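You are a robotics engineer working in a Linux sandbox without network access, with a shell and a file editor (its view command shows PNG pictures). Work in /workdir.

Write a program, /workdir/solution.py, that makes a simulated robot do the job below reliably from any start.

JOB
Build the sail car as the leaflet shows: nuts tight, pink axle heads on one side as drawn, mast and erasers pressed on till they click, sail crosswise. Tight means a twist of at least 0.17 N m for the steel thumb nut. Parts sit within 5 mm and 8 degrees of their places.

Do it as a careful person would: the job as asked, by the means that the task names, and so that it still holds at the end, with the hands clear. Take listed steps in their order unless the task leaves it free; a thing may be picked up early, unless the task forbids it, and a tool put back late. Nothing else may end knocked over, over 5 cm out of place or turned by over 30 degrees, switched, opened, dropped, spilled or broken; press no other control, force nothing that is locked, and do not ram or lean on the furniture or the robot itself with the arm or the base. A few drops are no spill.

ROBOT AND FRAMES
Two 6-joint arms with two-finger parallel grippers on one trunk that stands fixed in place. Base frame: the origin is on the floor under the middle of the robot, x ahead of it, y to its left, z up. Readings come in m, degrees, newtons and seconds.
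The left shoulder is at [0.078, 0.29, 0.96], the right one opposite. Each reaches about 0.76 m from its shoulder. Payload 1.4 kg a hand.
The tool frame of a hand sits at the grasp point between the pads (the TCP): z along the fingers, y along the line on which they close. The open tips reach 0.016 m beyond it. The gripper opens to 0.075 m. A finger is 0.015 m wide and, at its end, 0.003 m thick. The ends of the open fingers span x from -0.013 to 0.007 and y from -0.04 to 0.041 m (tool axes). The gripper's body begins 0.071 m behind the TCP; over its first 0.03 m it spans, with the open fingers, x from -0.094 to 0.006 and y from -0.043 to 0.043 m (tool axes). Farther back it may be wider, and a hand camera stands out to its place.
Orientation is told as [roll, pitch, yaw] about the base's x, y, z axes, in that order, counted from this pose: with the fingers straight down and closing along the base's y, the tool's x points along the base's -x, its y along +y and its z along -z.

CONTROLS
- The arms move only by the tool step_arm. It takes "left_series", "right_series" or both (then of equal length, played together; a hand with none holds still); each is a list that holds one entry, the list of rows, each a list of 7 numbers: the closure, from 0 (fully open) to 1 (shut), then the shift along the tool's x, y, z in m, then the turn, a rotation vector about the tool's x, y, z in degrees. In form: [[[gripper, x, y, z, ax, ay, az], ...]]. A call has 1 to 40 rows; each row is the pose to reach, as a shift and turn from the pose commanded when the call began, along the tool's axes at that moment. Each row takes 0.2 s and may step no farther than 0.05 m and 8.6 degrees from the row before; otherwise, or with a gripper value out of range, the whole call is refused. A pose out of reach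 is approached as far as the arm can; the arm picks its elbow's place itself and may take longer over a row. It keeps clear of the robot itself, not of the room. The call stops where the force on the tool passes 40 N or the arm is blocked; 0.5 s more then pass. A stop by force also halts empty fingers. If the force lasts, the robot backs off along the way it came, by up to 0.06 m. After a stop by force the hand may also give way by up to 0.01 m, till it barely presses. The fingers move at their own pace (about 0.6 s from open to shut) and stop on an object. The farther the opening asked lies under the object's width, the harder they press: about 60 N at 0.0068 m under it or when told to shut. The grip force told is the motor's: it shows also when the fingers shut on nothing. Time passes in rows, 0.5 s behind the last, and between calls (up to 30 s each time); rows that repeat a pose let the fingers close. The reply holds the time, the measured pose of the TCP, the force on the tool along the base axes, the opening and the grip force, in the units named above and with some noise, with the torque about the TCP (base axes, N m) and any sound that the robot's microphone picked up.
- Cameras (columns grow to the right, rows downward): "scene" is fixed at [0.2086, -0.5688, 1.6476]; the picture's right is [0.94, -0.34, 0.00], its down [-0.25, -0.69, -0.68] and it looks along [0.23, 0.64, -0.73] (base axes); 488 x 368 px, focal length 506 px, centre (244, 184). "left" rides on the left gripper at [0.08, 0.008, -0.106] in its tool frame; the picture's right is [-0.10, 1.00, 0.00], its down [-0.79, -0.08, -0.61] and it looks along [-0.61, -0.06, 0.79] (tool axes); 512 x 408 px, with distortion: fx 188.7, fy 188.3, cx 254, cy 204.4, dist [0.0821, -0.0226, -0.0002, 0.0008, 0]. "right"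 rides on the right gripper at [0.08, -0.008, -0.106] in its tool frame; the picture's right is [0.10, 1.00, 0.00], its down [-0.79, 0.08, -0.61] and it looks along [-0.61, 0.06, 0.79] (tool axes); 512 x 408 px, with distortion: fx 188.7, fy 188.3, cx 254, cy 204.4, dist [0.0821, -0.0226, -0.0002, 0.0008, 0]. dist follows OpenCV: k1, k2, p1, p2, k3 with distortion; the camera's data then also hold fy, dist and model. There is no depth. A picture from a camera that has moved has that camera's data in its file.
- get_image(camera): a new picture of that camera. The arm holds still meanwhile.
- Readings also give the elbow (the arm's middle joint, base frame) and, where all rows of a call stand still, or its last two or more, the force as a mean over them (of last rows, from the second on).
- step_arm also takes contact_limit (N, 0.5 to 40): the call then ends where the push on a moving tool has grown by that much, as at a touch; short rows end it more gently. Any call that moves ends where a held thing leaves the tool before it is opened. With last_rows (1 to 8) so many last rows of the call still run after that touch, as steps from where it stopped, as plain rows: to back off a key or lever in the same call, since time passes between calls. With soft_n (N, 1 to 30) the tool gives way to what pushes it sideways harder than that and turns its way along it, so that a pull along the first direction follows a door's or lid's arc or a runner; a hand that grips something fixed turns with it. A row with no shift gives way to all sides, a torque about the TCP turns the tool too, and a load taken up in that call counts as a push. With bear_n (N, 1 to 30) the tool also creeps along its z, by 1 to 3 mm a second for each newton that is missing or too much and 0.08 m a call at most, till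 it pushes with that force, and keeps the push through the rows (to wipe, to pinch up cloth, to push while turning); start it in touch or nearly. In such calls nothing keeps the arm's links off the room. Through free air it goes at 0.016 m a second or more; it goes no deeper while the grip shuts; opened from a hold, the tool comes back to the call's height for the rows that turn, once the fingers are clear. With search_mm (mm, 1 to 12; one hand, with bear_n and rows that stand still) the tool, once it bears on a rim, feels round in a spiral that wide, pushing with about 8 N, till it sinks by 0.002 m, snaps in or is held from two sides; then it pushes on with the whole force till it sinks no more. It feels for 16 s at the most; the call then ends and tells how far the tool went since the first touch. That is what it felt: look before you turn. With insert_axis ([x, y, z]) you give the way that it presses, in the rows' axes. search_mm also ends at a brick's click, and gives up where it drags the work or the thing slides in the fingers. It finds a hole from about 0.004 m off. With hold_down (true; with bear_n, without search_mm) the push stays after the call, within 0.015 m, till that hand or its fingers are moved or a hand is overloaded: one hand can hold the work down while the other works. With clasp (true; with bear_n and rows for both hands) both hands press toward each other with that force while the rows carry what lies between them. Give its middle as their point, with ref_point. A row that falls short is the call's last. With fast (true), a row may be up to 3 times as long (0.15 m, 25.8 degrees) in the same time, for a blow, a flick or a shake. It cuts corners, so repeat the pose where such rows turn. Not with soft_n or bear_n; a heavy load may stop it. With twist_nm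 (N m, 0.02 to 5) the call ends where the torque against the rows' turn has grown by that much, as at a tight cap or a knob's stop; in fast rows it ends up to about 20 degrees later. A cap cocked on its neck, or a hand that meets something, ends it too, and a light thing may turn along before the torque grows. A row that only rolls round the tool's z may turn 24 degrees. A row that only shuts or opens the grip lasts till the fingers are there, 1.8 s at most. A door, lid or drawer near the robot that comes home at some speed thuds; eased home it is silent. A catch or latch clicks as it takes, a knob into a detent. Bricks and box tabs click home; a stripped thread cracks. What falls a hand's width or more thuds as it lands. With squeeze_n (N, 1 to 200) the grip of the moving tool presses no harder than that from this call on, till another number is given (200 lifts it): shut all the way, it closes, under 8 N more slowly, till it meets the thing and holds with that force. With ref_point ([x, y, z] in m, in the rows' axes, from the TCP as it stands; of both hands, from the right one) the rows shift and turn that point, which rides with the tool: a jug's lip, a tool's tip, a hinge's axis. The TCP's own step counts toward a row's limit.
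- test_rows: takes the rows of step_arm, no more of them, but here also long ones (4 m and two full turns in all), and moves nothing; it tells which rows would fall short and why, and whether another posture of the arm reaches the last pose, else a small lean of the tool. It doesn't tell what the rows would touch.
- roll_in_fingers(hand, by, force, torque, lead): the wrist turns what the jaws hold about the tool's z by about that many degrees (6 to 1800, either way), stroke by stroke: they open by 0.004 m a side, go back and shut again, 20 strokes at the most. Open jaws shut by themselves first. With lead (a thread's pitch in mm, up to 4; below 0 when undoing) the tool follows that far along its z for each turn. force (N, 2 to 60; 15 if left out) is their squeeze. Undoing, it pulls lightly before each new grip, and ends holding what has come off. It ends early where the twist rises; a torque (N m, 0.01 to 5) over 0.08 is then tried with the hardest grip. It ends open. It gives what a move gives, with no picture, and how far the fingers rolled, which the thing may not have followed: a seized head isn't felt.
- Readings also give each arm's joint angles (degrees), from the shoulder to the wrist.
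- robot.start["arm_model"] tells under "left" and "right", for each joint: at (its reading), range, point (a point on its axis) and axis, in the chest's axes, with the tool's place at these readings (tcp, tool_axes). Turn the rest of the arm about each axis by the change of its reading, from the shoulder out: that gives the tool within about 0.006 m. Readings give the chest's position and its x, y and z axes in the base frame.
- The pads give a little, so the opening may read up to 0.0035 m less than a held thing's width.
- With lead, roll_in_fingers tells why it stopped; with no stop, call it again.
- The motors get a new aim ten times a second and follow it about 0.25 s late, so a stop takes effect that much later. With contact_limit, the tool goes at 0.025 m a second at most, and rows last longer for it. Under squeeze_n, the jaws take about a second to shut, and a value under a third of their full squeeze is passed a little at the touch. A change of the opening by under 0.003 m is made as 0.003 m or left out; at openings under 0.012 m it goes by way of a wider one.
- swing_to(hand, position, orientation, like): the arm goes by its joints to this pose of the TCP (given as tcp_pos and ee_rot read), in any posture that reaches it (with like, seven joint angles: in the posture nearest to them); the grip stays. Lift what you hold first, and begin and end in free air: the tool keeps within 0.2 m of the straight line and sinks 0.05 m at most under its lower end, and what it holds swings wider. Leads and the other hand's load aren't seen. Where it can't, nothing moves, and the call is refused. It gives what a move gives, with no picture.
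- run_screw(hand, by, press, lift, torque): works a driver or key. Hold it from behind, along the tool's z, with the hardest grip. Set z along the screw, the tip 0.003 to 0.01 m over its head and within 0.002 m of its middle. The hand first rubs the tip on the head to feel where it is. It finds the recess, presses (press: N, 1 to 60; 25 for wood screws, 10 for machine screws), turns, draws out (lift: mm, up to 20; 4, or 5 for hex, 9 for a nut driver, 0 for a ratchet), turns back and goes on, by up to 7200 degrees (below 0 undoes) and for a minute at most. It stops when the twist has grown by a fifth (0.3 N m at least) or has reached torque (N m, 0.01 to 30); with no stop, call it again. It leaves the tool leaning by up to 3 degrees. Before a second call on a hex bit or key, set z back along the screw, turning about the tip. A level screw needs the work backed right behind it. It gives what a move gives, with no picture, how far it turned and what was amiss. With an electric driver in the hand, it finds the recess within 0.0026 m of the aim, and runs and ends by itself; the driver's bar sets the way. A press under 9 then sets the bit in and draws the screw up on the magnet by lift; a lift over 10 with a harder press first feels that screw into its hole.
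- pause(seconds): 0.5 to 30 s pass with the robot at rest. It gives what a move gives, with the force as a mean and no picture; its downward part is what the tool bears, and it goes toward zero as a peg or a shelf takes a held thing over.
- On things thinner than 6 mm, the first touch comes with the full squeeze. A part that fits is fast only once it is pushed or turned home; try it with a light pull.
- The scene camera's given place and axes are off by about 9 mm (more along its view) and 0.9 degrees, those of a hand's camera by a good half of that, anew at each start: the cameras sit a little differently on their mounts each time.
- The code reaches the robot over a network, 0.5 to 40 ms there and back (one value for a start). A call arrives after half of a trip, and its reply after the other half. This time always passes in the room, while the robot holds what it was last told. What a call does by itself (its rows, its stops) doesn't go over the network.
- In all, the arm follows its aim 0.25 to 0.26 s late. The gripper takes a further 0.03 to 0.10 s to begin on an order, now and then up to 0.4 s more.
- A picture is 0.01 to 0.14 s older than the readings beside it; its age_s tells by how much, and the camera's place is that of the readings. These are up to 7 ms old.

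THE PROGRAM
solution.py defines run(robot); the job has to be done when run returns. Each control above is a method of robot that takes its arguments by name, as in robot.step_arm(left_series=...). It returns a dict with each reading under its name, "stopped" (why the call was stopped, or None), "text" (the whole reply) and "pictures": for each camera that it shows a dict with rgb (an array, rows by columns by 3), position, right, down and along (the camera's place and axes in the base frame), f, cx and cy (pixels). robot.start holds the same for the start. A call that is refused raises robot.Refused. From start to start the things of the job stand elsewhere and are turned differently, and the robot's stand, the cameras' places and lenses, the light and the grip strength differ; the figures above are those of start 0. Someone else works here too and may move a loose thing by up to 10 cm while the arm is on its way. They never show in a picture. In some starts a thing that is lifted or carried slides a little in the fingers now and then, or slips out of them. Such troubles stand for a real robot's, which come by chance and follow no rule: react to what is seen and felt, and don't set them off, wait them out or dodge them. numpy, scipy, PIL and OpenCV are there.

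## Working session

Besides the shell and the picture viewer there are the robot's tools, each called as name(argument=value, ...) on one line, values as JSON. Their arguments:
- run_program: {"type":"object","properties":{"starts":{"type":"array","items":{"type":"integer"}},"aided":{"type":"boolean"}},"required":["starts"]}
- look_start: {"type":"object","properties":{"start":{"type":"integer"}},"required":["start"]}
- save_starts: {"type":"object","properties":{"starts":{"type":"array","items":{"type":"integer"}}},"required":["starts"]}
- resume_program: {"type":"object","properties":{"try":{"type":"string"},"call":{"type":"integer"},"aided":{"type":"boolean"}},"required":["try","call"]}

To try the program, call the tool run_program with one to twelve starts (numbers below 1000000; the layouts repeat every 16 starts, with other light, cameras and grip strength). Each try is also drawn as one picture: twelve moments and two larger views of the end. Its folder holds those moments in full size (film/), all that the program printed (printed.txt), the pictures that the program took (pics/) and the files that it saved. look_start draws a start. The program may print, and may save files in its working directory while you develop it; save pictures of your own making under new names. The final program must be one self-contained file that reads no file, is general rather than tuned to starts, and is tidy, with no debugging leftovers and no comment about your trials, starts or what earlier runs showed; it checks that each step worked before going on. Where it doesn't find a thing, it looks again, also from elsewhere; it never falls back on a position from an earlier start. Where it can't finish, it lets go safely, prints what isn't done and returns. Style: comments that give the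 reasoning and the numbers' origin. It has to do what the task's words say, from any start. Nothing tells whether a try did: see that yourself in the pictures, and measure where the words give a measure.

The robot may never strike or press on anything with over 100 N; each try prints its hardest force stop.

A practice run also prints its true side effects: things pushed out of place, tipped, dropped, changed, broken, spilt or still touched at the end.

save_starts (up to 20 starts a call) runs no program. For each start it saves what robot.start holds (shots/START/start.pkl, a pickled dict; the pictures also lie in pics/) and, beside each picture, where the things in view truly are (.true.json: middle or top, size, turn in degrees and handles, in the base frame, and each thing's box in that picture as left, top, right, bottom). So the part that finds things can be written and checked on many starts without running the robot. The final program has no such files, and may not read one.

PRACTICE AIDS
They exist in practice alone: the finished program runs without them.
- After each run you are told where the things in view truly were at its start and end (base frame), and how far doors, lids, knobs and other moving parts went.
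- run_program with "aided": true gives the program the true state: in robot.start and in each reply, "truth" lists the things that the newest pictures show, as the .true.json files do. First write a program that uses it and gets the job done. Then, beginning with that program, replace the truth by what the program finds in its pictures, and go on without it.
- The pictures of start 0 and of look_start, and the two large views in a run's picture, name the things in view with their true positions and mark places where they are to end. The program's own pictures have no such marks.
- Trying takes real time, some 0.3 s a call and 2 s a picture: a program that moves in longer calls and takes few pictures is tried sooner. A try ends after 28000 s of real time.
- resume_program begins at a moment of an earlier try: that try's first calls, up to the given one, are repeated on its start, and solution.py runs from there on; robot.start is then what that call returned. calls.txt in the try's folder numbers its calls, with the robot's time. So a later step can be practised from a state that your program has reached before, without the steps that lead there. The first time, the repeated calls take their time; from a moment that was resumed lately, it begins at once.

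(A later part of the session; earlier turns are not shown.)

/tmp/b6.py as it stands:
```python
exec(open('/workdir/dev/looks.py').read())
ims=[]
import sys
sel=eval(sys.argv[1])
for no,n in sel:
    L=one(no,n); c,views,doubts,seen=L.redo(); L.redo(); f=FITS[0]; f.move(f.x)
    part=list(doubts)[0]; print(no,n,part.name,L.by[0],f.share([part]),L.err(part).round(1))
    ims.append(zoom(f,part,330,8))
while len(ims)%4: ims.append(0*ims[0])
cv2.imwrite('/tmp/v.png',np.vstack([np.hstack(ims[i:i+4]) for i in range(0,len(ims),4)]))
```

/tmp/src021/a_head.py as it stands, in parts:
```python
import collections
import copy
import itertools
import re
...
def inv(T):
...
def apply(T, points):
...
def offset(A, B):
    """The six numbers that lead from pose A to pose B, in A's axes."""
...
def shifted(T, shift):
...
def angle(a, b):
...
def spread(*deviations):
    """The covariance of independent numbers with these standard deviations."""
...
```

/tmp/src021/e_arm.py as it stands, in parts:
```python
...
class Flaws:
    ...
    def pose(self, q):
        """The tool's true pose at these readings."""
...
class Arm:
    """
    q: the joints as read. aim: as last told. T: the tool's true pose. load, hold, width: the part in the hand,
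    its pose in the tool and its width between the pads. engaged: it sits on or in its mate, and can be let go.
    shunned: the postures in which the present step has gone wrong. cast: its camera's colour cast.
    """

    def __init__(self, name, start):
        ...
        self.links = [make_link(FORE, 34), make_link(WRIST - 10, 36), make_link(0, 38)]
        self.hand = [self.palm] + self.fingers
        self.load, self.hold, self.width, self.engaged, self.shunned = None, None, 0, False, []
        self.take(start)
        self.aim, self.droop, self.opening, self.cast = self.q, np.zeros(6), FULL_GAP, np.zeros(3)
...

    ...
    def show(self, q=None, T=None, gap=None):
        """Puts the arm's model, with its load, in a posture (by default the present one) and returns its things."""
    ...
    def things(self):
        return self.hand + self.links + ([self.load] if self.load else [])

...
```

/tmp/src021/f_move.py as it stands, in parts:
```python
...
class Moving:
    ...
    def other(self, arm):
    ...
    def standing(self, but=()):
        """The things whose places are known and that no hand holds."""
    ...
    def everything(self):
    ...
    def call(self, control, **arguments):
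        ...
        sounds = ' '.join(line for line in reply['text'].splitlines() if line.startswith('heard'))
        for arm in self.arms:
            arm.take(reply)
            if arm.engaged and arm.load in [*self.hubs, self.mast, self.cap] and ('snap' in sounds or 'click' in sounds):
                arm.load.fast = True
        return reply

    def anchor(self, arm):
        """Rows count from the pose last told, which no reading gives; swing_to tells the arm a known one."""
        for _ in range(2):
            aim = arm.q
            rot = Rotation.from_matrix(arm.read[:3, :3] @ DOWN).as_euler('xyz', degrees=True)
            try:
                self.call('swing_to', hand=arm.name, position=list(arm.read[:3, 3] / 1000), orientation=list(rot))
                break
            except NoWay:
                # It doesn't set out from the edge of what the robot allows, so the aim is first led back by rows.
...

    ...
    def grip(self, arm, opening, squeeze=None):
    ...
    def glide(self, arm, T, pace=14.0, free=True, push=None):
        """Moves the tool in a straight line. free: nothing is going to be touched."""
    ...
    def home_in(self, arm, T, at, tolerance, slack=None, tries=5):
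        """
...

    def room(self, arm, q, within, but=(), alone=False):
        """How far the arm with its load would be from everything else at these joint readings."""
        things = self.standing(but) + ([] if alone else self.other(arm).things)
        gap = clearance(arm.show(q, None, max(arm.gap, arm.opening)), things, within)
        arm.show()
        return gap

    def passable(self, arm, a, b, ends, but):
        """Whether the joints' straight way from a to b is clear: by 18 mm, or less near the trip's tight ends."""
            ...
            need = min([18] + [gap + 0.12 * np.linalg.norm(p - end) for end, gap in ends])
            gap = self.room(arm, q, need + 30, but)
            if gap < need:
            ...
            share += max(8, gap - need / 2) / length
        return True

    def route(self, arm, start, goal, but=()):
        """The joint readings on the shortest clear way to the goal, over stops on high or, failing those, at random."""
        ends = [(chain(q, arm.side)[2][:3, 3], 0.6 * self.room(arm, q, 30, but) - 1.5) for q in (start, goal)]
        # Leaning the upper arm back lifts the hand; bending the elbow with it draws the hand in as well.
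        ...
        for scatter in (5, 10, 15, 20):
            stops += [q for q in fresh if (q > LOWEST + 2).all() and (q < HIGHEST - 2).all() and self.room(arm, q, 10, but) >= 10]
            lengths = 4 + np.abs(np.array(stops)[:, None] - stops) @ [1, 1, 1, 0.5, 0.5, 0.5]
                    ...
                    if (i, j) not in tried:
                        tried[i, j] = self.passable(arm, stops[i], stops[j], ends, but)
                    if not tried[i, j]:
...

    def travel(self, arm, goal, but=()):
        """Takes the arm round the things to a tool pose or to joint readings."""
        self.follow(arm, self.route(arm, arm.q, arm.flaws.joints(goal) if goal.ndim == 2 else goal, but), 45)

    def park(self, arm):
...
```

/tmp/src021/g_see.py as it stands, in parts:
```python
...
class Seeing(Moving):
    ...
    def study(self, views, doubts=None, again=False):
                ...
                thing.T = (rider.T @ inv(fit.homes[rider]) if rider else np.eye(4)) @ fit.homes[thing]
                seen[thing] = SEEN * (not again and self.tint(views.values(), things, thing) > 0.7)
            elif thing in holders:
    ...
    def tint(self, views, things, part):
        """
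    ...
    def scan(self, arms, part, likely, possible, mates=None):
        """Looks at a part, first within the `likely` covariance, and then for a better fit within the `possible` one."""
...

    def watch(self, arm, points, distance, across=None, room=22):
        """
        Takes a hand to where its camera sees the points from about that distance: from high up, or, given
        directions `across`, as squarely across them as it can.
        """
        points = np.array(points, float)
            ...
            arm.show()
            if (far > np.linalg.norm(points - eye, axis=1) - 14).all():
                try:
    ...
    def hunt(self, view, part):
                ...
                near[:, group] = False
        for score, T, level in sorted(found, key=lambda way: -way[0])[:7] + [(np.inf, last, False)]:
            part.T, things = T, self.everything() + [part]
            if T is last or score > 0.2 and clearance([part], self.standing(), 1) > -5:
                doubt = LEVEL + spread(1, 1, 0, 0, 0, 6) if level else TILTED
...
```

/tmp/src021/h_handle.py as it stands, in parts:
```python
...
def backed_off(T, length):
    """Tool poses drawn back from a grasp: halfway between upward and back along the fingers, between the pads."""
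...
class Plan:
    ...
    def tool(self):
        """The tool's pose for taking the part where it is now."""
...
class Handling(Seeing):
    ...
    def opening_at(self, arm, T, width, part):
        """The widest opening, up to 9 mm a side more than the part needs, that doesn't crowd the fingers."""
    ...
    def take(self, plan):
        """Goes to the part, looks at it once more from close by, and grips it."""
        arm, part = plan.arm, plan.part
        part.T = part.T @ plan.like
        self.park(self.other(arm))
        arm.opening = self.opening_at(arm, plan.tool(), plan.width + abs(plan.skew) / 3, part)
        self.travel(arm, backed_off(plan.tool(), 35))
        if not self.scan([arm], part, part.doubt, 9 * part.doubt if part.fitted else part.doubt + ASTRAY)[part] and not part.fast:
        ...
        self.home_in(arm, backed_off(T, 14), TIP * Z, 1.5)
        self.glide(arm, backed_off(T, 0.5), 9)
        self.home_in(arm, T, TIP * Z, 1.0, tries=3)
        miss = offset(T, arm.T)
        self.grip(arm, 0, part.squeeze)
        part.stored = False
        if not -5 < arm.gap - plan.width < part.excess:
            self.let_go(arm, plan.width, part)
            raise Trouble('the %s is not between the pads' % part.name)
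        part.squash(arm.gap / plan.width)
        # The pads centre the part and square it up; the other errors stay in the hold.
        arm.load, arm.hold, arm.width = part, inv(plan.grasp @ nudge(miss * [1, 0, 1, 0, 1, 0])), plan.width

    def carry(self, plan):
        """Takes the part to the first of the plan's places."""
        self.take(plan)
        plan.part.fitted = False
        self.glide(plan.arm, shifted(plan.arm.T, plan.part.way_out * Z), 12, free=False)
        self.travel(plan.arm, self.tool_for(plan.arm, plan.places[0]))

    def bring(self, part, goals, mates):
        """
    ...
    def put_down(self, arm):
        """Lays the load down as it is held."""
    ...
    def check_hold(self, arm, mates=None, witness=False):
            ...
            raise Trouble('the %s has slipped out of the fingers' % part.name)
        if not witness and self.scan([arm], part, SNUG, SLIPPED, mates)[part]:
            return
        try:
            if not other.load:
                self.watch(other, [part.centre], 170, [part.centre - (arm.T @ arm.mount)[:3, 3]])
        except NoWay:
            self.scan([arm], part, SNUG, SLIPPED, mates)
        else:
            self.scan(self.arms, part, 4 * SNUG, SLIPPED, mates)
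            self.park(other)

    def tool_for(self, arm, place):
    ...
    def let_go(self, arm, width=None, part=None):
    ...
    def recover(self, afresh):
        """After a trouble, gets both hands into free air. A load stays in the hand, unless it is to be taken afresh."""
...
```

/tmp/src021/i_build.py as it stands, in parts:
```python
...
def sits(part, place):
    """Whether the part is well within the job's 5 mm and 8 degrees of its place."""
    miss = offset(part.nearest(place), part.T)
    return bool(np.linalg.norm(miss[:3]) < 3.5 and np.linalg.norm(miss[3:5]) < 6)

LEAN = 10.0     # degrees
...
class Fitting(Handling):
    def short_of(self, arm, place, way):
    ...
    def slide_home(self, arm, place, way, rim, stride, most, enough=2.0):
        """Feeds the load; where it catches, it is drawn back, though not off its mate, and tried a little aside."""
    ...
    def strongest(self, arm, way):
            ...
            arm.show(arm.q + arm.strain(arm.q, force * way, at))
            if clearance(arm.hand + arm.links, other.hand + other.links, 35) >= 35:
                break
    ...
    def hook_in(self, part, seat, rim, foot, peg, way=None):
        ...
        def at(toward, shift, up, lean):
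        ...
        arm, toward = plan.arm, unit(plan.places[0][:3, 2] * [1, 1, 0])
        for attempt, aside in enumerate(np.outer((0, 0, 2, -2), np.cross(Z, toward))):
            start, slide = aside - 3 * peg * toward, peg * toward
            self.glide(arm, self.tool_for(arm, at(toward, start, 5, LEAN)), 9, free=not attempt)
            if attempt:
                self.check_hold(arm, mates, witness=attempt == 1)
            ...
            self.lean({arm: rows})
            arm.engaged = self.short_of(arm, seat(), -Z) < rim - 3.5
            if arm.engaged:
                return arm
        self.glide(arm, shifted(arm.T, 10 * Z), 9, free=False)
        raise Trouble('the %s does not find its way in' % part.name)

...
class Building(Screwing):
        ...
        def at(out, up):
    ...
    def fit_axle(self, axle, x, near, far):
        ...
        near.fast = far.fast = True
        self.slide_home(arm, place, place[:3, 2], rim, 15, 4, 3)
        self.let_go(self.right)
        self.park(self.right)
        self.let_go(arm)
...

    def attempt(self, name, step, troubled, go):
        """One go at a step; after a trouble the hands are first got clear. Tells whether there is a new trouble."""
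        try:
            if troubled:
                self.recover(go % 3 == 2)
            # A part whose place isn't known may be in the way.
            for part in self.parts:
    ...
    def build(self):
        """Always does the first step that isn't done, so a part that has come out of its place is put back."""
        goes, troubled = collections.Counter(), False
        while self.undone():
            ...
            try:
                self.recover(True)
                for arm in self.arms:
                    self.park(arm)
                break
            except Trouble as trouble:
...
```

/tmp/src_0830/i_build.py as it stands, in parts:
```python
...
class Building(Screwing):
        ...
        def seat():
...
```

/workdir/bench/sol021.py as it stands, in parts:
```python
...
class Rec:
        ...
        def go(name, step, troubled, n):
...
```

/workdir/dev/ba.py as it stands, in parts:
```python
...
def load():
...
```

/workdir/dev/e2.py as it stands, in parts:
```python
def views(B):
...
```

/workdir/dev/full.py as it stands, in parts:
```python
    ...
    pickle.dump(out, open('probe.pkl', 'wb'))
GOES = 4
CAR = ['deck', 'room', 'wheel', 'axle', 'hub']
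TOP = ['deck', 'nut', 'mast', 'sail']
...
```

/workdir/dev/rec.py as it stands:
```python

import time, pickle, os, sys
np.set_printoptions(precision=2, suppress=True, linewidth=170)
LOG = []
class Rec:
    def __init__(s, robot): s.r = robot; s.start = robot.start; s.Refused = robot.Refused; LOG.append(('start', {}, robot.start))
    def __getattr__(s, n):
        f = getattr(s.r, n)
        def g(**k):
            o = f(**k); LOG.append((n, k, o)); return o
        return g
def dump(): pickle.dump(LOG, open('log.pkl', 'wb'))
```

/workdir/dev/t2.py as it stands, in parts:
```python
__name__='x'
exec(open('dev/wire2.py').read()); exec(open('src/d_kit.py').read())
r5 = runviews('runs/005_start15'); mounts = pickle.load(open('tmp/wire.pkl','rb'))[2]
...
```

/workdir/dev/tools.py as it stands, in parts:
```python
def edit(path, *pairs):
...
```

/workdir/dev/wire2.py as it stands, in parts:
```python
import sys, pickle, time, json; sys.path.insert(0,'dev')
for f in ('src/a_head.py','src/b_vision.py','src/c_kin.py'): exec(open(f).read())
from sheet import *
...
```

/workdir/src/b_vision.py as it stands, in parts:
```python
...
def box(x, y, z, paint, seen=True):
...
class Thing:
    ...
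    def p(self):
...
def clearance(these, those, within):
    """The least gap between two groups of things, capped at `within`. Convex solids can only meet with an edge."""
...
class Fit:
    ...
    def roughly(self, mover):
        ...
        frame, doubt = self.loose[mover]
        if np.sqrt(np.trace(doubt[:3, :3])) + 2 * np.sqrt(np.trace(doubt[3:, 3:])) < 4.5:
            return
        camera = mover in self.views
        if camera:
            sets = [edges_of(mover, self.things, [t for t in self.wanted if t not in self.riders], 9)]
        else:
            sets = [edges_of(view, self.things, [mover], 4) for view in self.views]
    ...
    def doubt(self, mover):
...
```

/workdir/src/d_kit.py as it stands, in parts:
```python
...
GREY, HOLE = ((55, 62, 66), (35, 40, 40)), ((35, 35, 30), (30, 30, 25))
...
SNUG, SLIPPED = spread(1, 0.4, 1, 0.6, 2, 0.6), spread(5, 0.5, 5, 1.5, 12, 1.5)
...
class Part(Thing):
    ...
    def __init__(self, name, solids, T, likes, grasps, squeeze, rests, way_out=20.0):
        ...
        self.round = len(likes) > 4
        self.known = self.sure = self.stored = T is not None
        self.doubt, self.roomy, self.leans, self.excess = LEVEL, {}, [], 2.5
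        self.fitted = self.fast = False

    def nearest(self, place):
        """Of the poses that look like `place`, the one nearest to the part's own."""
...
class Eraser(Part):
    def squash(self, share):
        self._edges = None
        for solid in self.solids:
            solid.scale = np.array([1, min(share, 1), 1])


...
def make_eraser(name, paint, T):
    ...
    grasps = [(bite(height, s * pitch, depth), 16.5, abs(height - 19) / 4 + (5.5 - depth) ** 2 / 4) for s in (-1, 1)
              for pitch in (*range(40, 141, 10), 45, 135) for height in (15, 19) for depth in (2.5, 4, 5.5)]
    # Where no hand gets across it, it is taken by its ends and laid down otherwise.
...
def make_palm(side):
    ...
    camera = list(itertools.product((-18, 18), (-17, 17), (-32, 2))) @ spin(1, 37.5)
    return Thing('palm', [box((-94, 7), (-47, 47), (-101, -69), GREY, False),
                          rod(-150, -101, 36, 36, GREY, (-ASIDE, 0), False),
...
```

```bash
cd /workdir; ls runs/021_start56/film runs/021_start56/*.txt; python - <<'E'
import pickle,json
d=json.load(open('shots/0/pics/000_scene.true.json')); print(d.keys()); print(d['things'][0])
log=pickle.load(open('runs/021_start49/log.pkl','rb'))
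for i in (467,468): print(log[i][0], log[i][2]['right_finger_gap'], log[i][2]['right_grasp_force'])
log=pickle.load(open('runs/021_start63/log.pkl','rb'))
for i in (374,375): print(log[i][0], log[i][2]['right_finger_gap'], log[i][2]['right_grasp_force'])
E
for s in 48 56 57 63; do grep TRUTH runs/021_start$s/dbg.txt | grep "eraser.*pencil\|pencil.*eraser" | tail -1 | cut -c1-250; done
```

```text
runs/021_start56/calls.txt
runs/021_start56/dbg.txt
runs/021_start56/printed.txt

runs/021_start56/film:
00_0s.png
01_51s.png
02_87s.png
03_145s.png
04_224s.png
05_316s.png
06_403s.png
07_497s.png
08_555s.png
09_639s.png
10_700s.png
11_785s.png
dict_keys(['time_s', 'things'])
{'name': 'yellow axle pencil', 'centre': [0.378, 0.335, 0.768], 'size': [0.017, 0.017, 0.16], 'yaw': -13.0, 'tilt': 90, 'foot_top_z': [0.76, 0.776], 'box': [183, 158, 195, 182]}
step_arm 0.0135 7.2
swing_to 0.0135 7.1
step_arm 0.0137 8.3
swing_to 0.0137 7.4
#605 t849 c52    TRUTH pencil [103   1  98] y-41.0 t0 | eraser [103   1 172] y119.0 t0 | chassis [18  0 33] y-90.0 t0
#552 t781 c49    TRUTH pencil [103  -1  98] y-74.0 t0 | eraser [103  -1 172] y161.0 t0 | chassis [18  0 33] y-90.0 t0
#580 t809 c51    TRUTH pencil [103   1  98] y-120.0 t0 | eraser [103   1 172] y105.0 t0 | chassis [18  0 33] y-90.0 t0
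#507 t725 c45    TRUTH pencil [103   0  98] y-40.0 t0 | eraser [103   0 172] y120.0 t0 | chassis [17  0 33] y-90.0 t0
```

View /workdir/runs/021_start56/film.png

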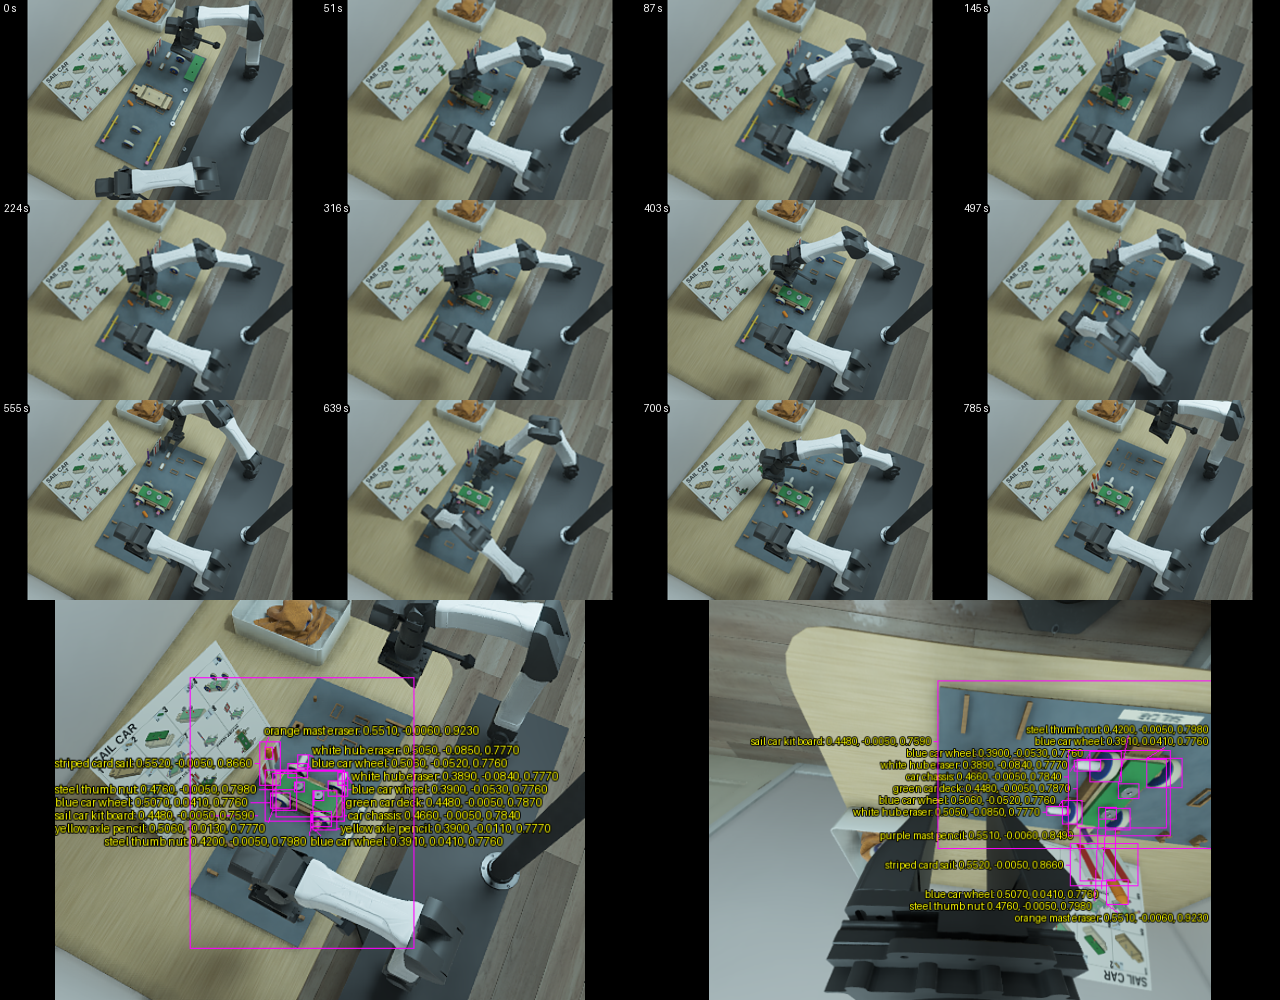

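```bash
cd /workdir; sed -n 1,30p src/a_head.py; python - <<'E'
exec(open('dev/tools.py').read())
edit('src/a_head.py', ("import collections\n", "import collections\nimport contextlib\n"))
edit('src/d_kit.py',
 ("for height in (15, 19) for depth in (2.5, 4, 5.5)]", "for height in (15, 19) for depth in (2.8, 5.5)]"),
 ("box((-94, 7), (-47, 47), (-101, -69), GREY, False)", "box((-94, 7), (-47, 47), (-101, -65), GREY, False)"),
 ("        self.known = self.sure = self.stored = T is not None\n", "        self.store, self.known = T, T is not None\n        self.sure = self.stored = self.known\n"),
)
edit('src/b_vision.py',
 ("""        if np.sqrt(np.trace(doubt[:3, :3])) + 2 * np.sqrt(np.trace(doubt[3:, 3:])) < 4.5:
            return
        camera = mover in self.views
""", """        camera = mover in self.views
        if not camera and np.sqrt(np.trace(doubt[:3, :3])) + 2 * np.sqrt(np.trace(doubt[3:, 3:])) < 4.5:
            return
"""))
edit('src/g_see.py',
 ("self.tint(views.values(), things, thing) > 0.7)", "self.tint(views.values(), things, thing) > (0.55 if thing.fitted else 0.7))"))
edit('src/b_vision.py', ("        self._edges = None\n\n    @property\n    def p(self):", "        self._edges, self.fitted = None, False\n\n    @property\n    def p(self):"))
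edit('src/d_kit.py', ("        self.fitted = self.fast = False\n", "        self.fast = False\n"))
E
bash dev/lb.sh r1
```

```text
import collections
import copy
import itertools
import re
from functools import partial

import cv2
import numpy as np
from scipy.linalg import block_diag
from scipy.sparse.csgraph import dijkstra
from scipy.spatial import ConvexHull, cKDTree
from scipy.spatial.transform import Rotation

X, Y, Z = np.eye(3)


# ---------------------------------------------------------------------------------------------
# Poses: 4 x 4 matrices. Lengths are in mm and angles in degrees, except at the robot's calls.
# ---------------------------------------------------------------------------------------------

def unit(v):
    v = np.asarray(v, float)
    return v / np.maximum(np.linalg.norm(v, axis=-1, keepdims=True), 1e-12)


def turn(vector):
    """The rotation matrix of a rotation vector in degrees."""
    return cv2.Rodrigues(np.radians(np.asarray(vector, float)))[0]


axle                  n 69 mean [-0.4 -0.5  0.4] rms 2.67 share 0.67 swell -0.00±0.19 big: 53L64(14) 53L68(14)
axle        held      n 23 mean [-0.6  1.2  0.4] rms 3.18 share 0.75 swell -0.13±0.13 big: 53L70(6) 53L72(7) 53L74(7) 53L76(6) 53L78(6)
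axle        held both n 18 mean [0.1 0.2 0.4] rms 1.39 share 0.88 swell -0.18±0.26 big: 
chassis               n 64 mean [ 0.4 -0.2  0.2] rms 0.66 share 0.70 swell -0.07±0.05 big:  unseen: 48L54(1) 48L62(1) 50L56(1) 50L63(0) 53L59(0) 56L60(0) 62L47(1) 62L54(1) 49L61(0) 54L48(1) 54L55(1) 57L54(1) 63L46(0) 63L53(1)
deck                  n 20 mean [-0.  -0.   0.3] rms 0.70 share 0.82 swell 0.15±0.24 big: 
deck        held      n 10 mean [-0.1  0.  -0.1] rms 0.89 share 0.80 swell -0.08±0.13 big: 
hub eraser            n 33 mean [ 0.  -0.1  0.2] rms 0.65 share 0.77 swell -0.02±0.11 big: 
hub eraser  held      n 20 mean [-0.  -1.1  0. ] rms 2.09 share 0.59 swell 0.25±0.09 big: 48L84(6) unseen: 54L65(2)
mast                  n 18 mean [-0.1 -0.   0.3] rms 0.86 share 0.83 swell 0.04±0.08 big: 
mast             both n  5 mean [-0.1 -0.2  0.4] rms 1.01 share 0.84 swell -0.06±0.06 big: 
mast        held      n  4 mean [-0.3  0.6 -0.3] rms 0.98 share 0.85 swell 0.10±0.11 big: 
mast eraser           n 22 mean [-0.3 -0.   0.3] rms 1.05 share 0.85 swell 0.16±0.17 big: 
mast eraser held      n 12 mean [-0.6 -0.3 -0.1] rms 1.89 share 0.62 swell 0.07±0.24 big: 57L26(4) unseen: 48L101(2) 56L99(3) 57L92(1)
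mast eraser held both n  2 mean [-0.3 -1.2  0. ] rms 1.63 share 0.59 swell 0.17±0.10 big: 
nut                   n106 mean [ 0.  -0.1  0. ] rms 1.46 share 0.80 swell 0.04±0.09 big: 52L24(9) 52L26(5) 52L30(6) 52L31(5) 52L38(3)
nut         held      n 35 mean [ 0.6 -0.4  0.7] rms 3.80 share 0.78 swell 0.01±0.12 big: 52L21(3) 52L28(5) 52L33(6) 52L35(6) 52L40(5) 52L42(6) 52L44(7) 52L46(6) 52L48(6) 52L50(9) 52L52(8)
sail                  n 16 mean [ 0.1 -0.5  0.3] rms 1.11 share 0.84 swell 0.04±0.10 big: 
sail        held      n  5 mean [-0.4 -1.2  0.4] rms 1.64 share 0.90 swell -0.09±0.03 big:  unseen: 48L96(1) 57L84(2) 63L83(1)
sail        held both n  3 mean [-0.8 -0.9  0.1] rms 1.56 share 0.85 swell 0.01±0.01 big: 
wheel                 n 95 mean [0.1 0.  0.3] rms 1.39 share 0.68 swell -0.02±0.07 big: 53L66(4)
wheel            both n 18 mean [0.6 0.6 0.2] rms 1.63 share 0.69 swell -0.07±0.12 big: 
wheel       held      n 37 mean [ 0.5 -0.  -1.1] rms 1.92 share 0.59 swell 0.01±0.07 big: 48L30(4) 56L30(4) 62L42(4)
arm shares [0.58 0.65 0.74 0.8  0.84] cpu 0.29 lost [(62, 78, ['sail'])]
low: 48L98 0.00 56L99 0.50 56L101 0.00 57L86 0.00 63L57 0.54
```

```bash
cd /workdir; timeout 200 python /tmp/b6.py "[(52,21),(52,22),(52,14),(48,12),(52,33),(52,40),(48,82),(57,26),(48,101),(56,99),(48,96),(48,72)]"
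```

```text
52 21 nut check_hold 0.7968036938836377 [ 3.  -1.5 -0.3]
52 22 nut check_hold 0.853914899674735 [ 2.5 -1.6 -0.8]
52 14 nut check_hold 0.7793004462370025 [ 1.1  1.4 -1.4]
48 12 nut check_hold 0.6821211763149672 [ 0.4 -0.7 -0.4]
52 33 nut check_hold 0.6207076756276454 [-0.6 -1.4 -3.8]
52 40 nut check_hold 0.6481384661737332 [-0.4  0.6  4.7]
48 82 hub eraser check_hold 0.623624021751358 [ 0.3  0.7 -1.1]
57 26 mast eraser check_hold 0.6701124658806272 [-3.3 -1.5  1.7]
48 101 mast eraser check_hold 0.41618396711273786 [ 0.2 -0.5  0.9]
56 99 mast eraser check_hold 0.20066420706864346 [ 2.6 -1.9  0. ]
48 96 sail check_hold 0.854313479216152 [-0.7 -0.4 -0.8]
48 72 hub eraser check_hold 0.5958169513070982 [-0.2 -1.1  0.9]
```

View /tmp/v.png

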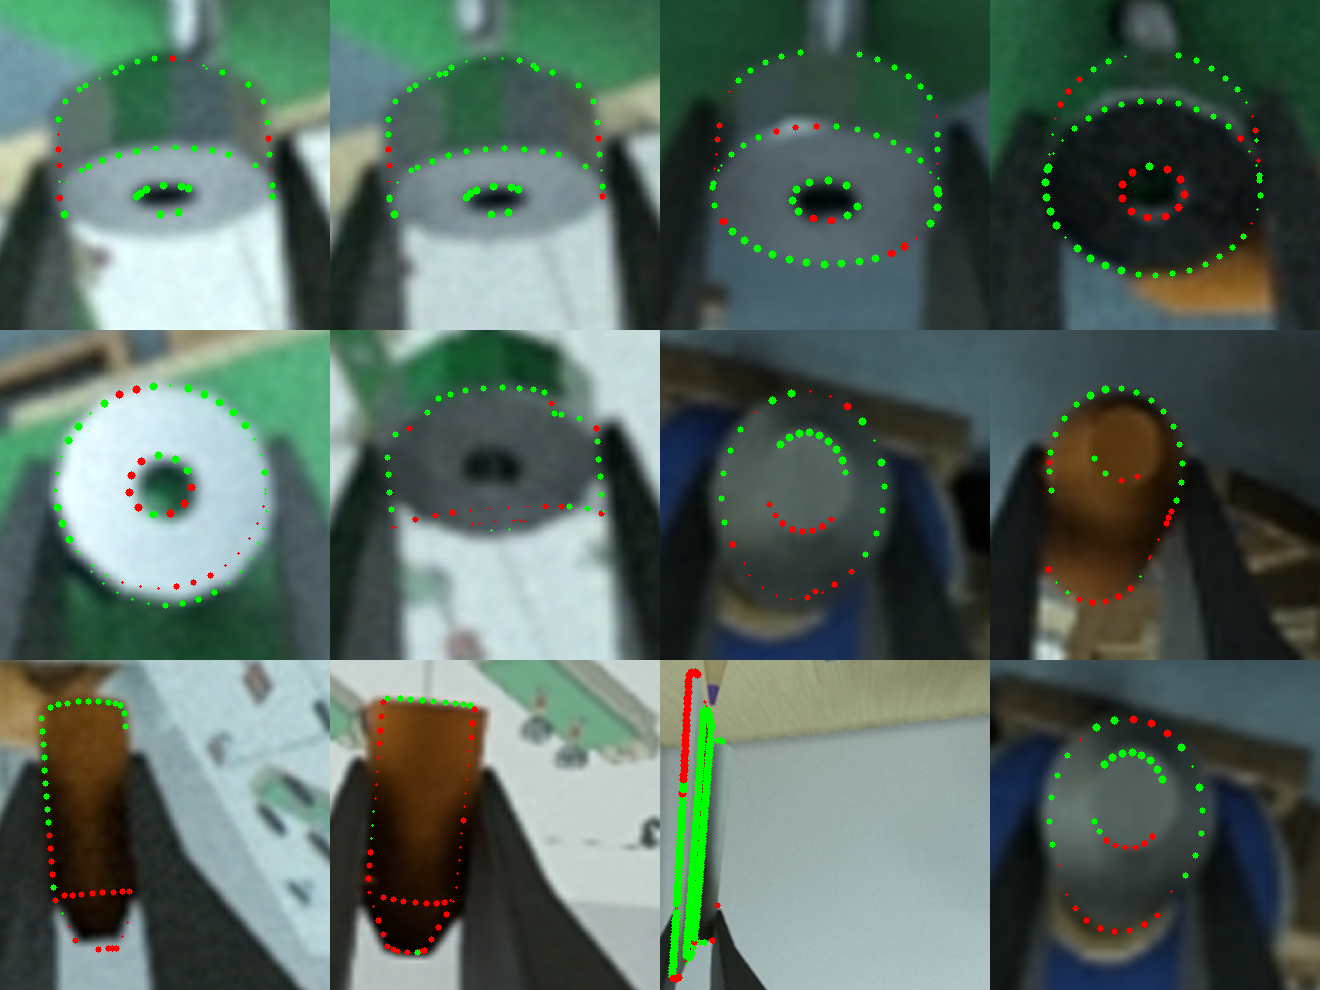

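```bash
cd /workdir; python - <<'E'
exec(open('dev/tools.py').read())
edit('src/h_handle.py',
("""        arm, part = plan.arm, plan.part
        part.T = part.T @ plan.like
        self.park(self.other(arm))
        arm.opening = self.opening_at(arm, plan.tool(), plan.width + abs(plan.skew) / 3, part)
""", """        arm, part = plan.arm, plan.part
        part.T = part.T @ plan.like
        self.park(self.other(arm))
        arm.opening = opening = self.opening_at(arm, plan.tool(), plan.width + abs(plan.skew) / 3, part)
"""),
("""        self.glide(arm, backed_off(T, 0.5), 9)
        self.home_in(arm, T, TIP * Z, 1.0, tries=3)
        miss = offset(T, arm.T)
        self.grip(arm, 0, part.squeeze)
        part.stored = False
        if not -5 < arm.gap - plan.width < part.excess:
            self.let_go(arm, plan.width, part)
""", """        part.stored = False
        for back in (0, 2.5):
            if back:
                # The pads have met something wider, such as the part's holder; so they try again a little higher.
                self.grip(arm, opening)
            self.glide(arm, backed_off(T, back + 0.5), 9)
            self.home_in(arm, backed_off(T, back), TIP * Z, 1.0, tries=3)
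            miss = offset(T, arm.T)
            with contextlib.suppress(Slip):     # as they slip off the holder onto the part
                self.grip(arm, 0, part.squeeze)
            if arm.gap - plan.width < part.excess:
                break
        if not -5 < arm.gap - plan.width < part.excess:
            self.let_go(arm, plan.width, part)
            part.sure = part.fitted
"""),
("""        if not witness and self.scan([arm], part, SNUG, SLIPPED, mates)[part]:
            return
        try:
            if not other.load:
                self.watch(other, [part.centre], 170, [part.centre - (arm.T @ arm.mount)[:3, 3]])
        except NoWay:
            self.scan([arm], part, SNUG, SLIPPED, mates)
        else:
            self.scan(self.arms, part, 4 * SNUG, SLIPPED, mates)
            self.park(other)
""", """        before = apply(arm.hold, part.middle)
        seen = self.scan([arm], part, SNUG, SLIPPED, mates)[part]
        slide = np.linalg.norm(apply(arm.hold, part.middle) - before)
        if witness or not seen or slide > 2.5:
            with contextlib.suppress(NoWay):
                if not other.load:
                    self.watch(other, [part.centre], 170, [part.centre - (arm.T @ arm.mount)[:3, 3]], 22, arm.width / 2 + 9)
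                self.scan(self.arms, part, 4 * SNUG + slide ** 2 * spread(1, 0, 1, 0, 0, 0), SLIPPED, mates)
            self.park(other)
"""),
("""        for arm in self.arms:
            if arm.load and afresh:
                self.put_down(arm)""", """        for arm in self.arms:
            self.park(arm)
        for arm in self.arms:
            if arm.load and afresh:
                self.put_down(arm)
                self.park(arm)"""),
)
edit('src/g_see.py',
("def watch(self, arm, points, distance, across=None, room=22):", "def watch(self, arm, points, distance, across=None, room=22, depth=14):"),
("directions `across`, as squarely across them as it can.\n", "directions `across`, as squarely across them as it can. The points may lie so deep in what is to be seen.\n"),
("np.linalg.norm(points - eye, axis=1) - 14).all()", "np.linalg.norm(points - eye, axis=1) - depth).all()"),
("""        for score, T, level in sorted(found, key=lambda way: -way[0])[:7] + [(np.inf, last, False)]:
            part.T, things = T, self.everything() + [part]
            if T is last or score > 0.2 and clearance([part], self.standing(), 1) > -5:""",
"""        found = sorted(found, key=lambda way: -way[0])[:7] + [(1, part.store, True)] * (part.store is not None)
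        for score, T, level in found + [(1, last, False)]:
            part.T, things = T, self.everything() + [part]
            if T is last or score > 0.2 and clearance([part], self.standing(), 1) > -5:"""),
)
edit('src/f_move.py',
("""        \"\"\"Rows count from the pose last told, which no reading gives; swing_to tells the arm a known one.\"\"\"
        for _ in range(2):""", """        \"\"\"Rows count from the pose last told, which no reading gives; swing_to tells the arm a known one.\"\"\"
        arm.adrift = True
        for _ in range(2):"""),
("""orientation=list(rot))
                break""", """orientation=list(rot))
                arm.adrift = False
                break"""),
("""        things = self.standing(but) + ([] if alone else self.other(arm).things)
        gap = clearance(arm.show(q, None, max(arm.gap, arm.opening)), things, within)
        arm.show()""", """        own = arm.show(q, None, max(arm.gap, arm.opening))
        gap = clearance(own, self.standing(), within)
        if not alone:
            # The robot refuses to bring the arms within about 35 mm of each other.
            gap = min(gap, clearance(own, self.other(arm).things, within), clearance(arm.body, self.other(arm).body, within + 25) - 25)
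        arm.show()"""),
("def room(self, arm, q, within, but=(), alone=False):", "def room(self, arm, q, within, alone=False):"),
("def passable(self, arm, a, b, ends, but):", "def passable(self, arm, a, b, ends):"),
("self.room(arm, q, need + 30, but)", "self.room(arm, q, need + 30)"),
("def route(self, arm, start, goal, but=()):", "def route(self, arm, start, goal):"),
("self.room(arm, q, 30, but) - 1.5", "self.room(arm, q, 30) - 1.5"),
("self.room(arm, q, 10, but) >= 10", "self.room(arm, q, 10) >= 10"),
("stops[j], ends, but)", "stops[j], ends)"),
("def travel(self, arm, goal, but=()):", "def travel(self, arm, goal):"),
("if goal.ndim == 2 else goal, but), 45)\n", "if goal.ndim == 2 else goal), 45)\n        if arm.adrift:\n            self.anchor(arm)\n"),
)
edit('src/e_arm.py',
("        self.hand = [self.palm] + self.fingers\n", "        self.hand = [self.palm] + self.fingers\n        self.body, self.adrift = self.hand + self.links, True\n"),
("        return self.hand + self.links + ([self.load] if self.load else [])", "        return self.body + ([self.load] if self.load else [])"),
("    q: the joints as read. aim: as last told. T: the tool's true pose. load, hold, width: the part in the hand,\n    its pose in the tool and its width between the pads. engaged: it sits on or in its mate, and can be let go.\n",
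 "    q: the joints as read. aim: as last told; only roughly known while adrift. T: the tool's true pose.\n    load, hold, width: the part in the hand, its pose in the tool and its width between the pads.\n    engaged: it sits on or in its mate, and can be let go.\n"),
)
edit('src/i_build.py',
("clearance(arm.hand + arm.links, other.hand + other.links, 35)", "clearance(arm.body, other.body, 35)"),
("""    miss = offset(part.nearest(place), part.T)
    return bool(np.linalg.norm(miss[:3]) < 3.5 and np.linalg.norm(miss[3:5]) < 6)""",
"""    place = part.nearest(place)
    return bool(np.linalg.norm(apply(place, part.middle) - part.centre) < 3.5 and angle(place[:3, 2], part.axis) < 6)"""),
("""        for attempt, aside in enumerate(np.outer((0, 0, 2, -2), np.cross(Z, toward))):
            start, slide = aside - 3 * peg * toward, peg * toward
            self.glide(arm, self.tool_for(arm, at(toward, start, 5, LEAN)), 9, free=not attempt)
""", """        slide = peg * toward
        for attempt, (ahead, across) in enumerate(((0, 0), (0, 0), (2.5, 0), (-2.5, 0), (0, 2), (0, -2))):
            aside = ahead * slide + across * np.cross(Z, toward)
            start = aside - 3 * slide
            self.glide(arm, self.tool_for(arm, at(toward, start, 5, LEAN)), 9, free=not attempt)
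"""),
("""            arm.engaged = self.short_of(arm, seat(), -Z) < rim - 3.5
            if arm.engaged:
                return arm
        self.glide(arm, shifted(arm.T, 10 * Z), 9, free=False)
""", """            # A part that has missed its mate stays too high, or else has slid on beside it.
            short = self.short_of(arm, seat(), -Z)
            arm.engaged = short < rim - 3.5 and np.linalg.norm((part.p - seat()[:3, 3])[:2]) < 5
            if arm.engaged:
                return arm
            self.glide(arm, shifted(arm.T, max(rim + 6 - short, 3) * Z), 9, free=False)
"""),
("""        self.slide_home(arm, place, place[:3, 2], rim, 15, 4, 3)
        self.let_go(self.right)""", """        self.slide_home(arm, place, place[:3, 2], rim, 15, 4, 3)
        place = shifted(place, -self.short_of(arm, place, -Y) * -Y)
        self.let_go(self.right)"""),
("""    def attempt(self, name, step, troubled, go):
        \"\"\"One go at a step; after a trouble the hands are first got clear. Tells whether there is a new trouble.\"\"\"
        try:
            if troubled:
                self.recover(go % 3 == 2)
""", """    def attempt(self, name, step, troubled, go):
        \"\"\"One go at a step; after a step with trouble the hands are first got clear. Returns the name if there is new trouble.\"\"\"
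        try:
            if troubled:
                self.recover(go % 3 == 2 or troubled != name)
"""),
("            return True\n        for arm in self.arms:\n            arm.shunned = []\n        return False\n", "            return name\n        for arm in self.arms:\n            arm.shunned = []\n        return None\n"),
("goes, troubled = collections.Counter(), False", "goes, troubled = collections.Counter(), None"),
("""                self.recover(True)
                for arm in self.arms:
                    self.park(arm)
                break""", """                self.recover(True)
                break"""),
)
E
grep -n "but" src/*.py | grep -v "#\|\"\"\"" | cut -c1-150; grep -h "short" runs/021*/dbg.txt | head -0; for s in 48 49 50 53 54 56 57 62 63; do grep -B3 "grip .* 41.5" runs/021_start$s/dbg.txt | grep short | cut -c1-60; done | awk '{print $7,$8,$9,$10,$11}' | tr '\n' ';'
```

```text
src/f_move.py:28:    def standing(self, but=()):
src/f_move.py:33:        return [thing for thing in things if thing not in loads and thing not in but]
src/i_build.py:88:        presses; but an aim may lie neither 0.2 m from the tool nor within about 35 mm of the other arm.
[-1.3 -1.1 -1.4] [ -0.4;[-1. 2. -0.7] [ 0.5;[-1.9 1.2 -2.7] [ 0.3;[-1.9 0.5 0.3] [ 0.1;[-1.6 -0.6 -0.2] [ 0.2;[-1.3 -0.5 -0.2] [ 0.1;[ 0.4 -1.8 -2. ];[ 0.3 1.9 -0.2] [;[-0.4 0.3 -0.3] [ -0.1;[-1.2 -1. -1. ] [;[-0.5 -2.8 -2.2] [ -0.5;[-1.5 0.4 -0.7] [ 0.1;[-1. -0.8 0. ] [;[0.2 2.8 0.7] [ 0.1;[-0.3 -0.4 -0.6] [ -0.1;[ 0.3 1. -0.9] [-0.1;[-0.3 -0.6 -0.4] [ -0.2;[-0.3 -0.3 -1.2] [ 0.;
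```

```bash
cd /workdir; python - <<'E'
exec(open('dev/tools.py').read())
edit('src/h_handle.py', ("        before = apply(arm.hold, part.middle)\n", "        before = arm.hold\n"),
 ("slide = np.linalg.norm(apply(arm.hold, part.middle) - before)", "slide = np.linalg.norm(offset(inv(before), inv(arm.hold))[:3])"))
edit('dev/full.py', ("GOES = 4\n", ""))
E
grep -n "room(\|_ARM = " dev/mock.py dev/dbg.py | cut -c1-200; time bash /tmp/mk2.sh hub,axle,wheel,nut,mast,sail,room,deck 2>&1 | cut -c1-420
```

```text
dev/dbg.py:80:_ARM = ('q', 'aim', 'droop', 'opening', 'mount', 'hold', 'width', 'engaged', 'cast')

16 0: deck L 7.4 | AttributeError: 'R' object has no attribute 'swing_to' | 
24 8: deck R 4.0 | AttributeError: 'R' object has no attribute 'swing_to' | 
real	0m0.922s
user	0m1.465s
sys	0m0.074s
```

```bash
cd /workdir; wc -l src/*.py dev/*.py | tail -50; grep -n "adrift" src/*.py; cat /tmp/mk2.sh; cat mk.sh
```

```text
    38 dev/e13.py
    29 dev/e2.py
    32 dev/e3.py
    55 dev/e4.py
    62 dev/e5.py
    12 dev/e6.py
    35 dev/e7.py
    40 dev/e8.py
    35 dev/e9.py
    21 dev/estat.py
    47 dev/full.py
    82 dev/geo.py
    29 dev/kin.py
    10 dev/lb.py
    12 dev/lbs.py
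    30 dev/lib.py
    45 dev/looks.py
    66 dev/mock.py
    12 dev/rec.py
    37 dev/replay.py
    13 dev/sheet.py
    12 dev/sheet2.py
    29 dev/t1.py
    16 dev/t10.py
    12 dev/t11.py
    10 dev/t12.py
    14 dev/t13.py
    29 dev/t2.py
    11 dev/t20.py
    22 dev/t21.py
    27 dev/t22.py
    19 dev/t23.py
    10 dev/t24.py
    27 dev/t25.py
    24 dev/t26.py
    10 dev/t27.py
    23 dev/t28.py
    10 dev/t29.py
     7 dev/t3.py
    11 dev/t30.py
    16 dev/t4.py
    36 dev/t5.py
    32 dev/t6.py
    24 dev/t7.py
    32 dev/t8.py
    20 dev/t9.py
     9 dev/tools.py
    80 dev/wire.py
    79 dev/wire2.py
  4395 total
src/e_arm.py:109:    q: the joints as read. aim: as last told; only roughly known while adrift. T: the tool's true pose.
src/e_arm.py:122:        self.body, self.adrift = self.hand + self.links, True
src/f_move.py:52:        arm.adrift = True
src/f_move.py:58:                arm.adrift = False
src/f_move.py:180:        if arm.adrift:
cd /workdir
(timeout 560 python dev/mock.py "range(16,24)" $1 > /tmp/m1.txt 2>&1 &  timeout 560 python dev/mock.py "range(24,32)" $1 > /tmp/m2.txt 2>&1; wait)
cat /tmp/m1.txt /tmp/m2.txt | python -c "
import sys,re
for l in sys.stdin:
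    if l.startswith('LAYOUT'): print('\n'+' '.join(l.split()[1:3]),end=': ')
    elif 'FAIL' in l or 'Error' in l: print(l.strip(),end=' | ')
    elif ' cost ' in l: print(re.sub(r' src.*','',l.strip()).replace(' cost','').replace('left','L').replace('right','R').replace(' eraser',''),end=' | ')
    elif 'mm/N' in l: print('N'+l.split(' N')[1].rstrip().replace(' False',''),end=' | ')
print()"
#!/bin/bash
# usage: mk.sh [dev files...]  -> solution.py
cd /workdir; cat src/[a-i]_*.py dev/rec.py dev/dbg.py "$@" > solution.py; python -m py_compile solution.py
```

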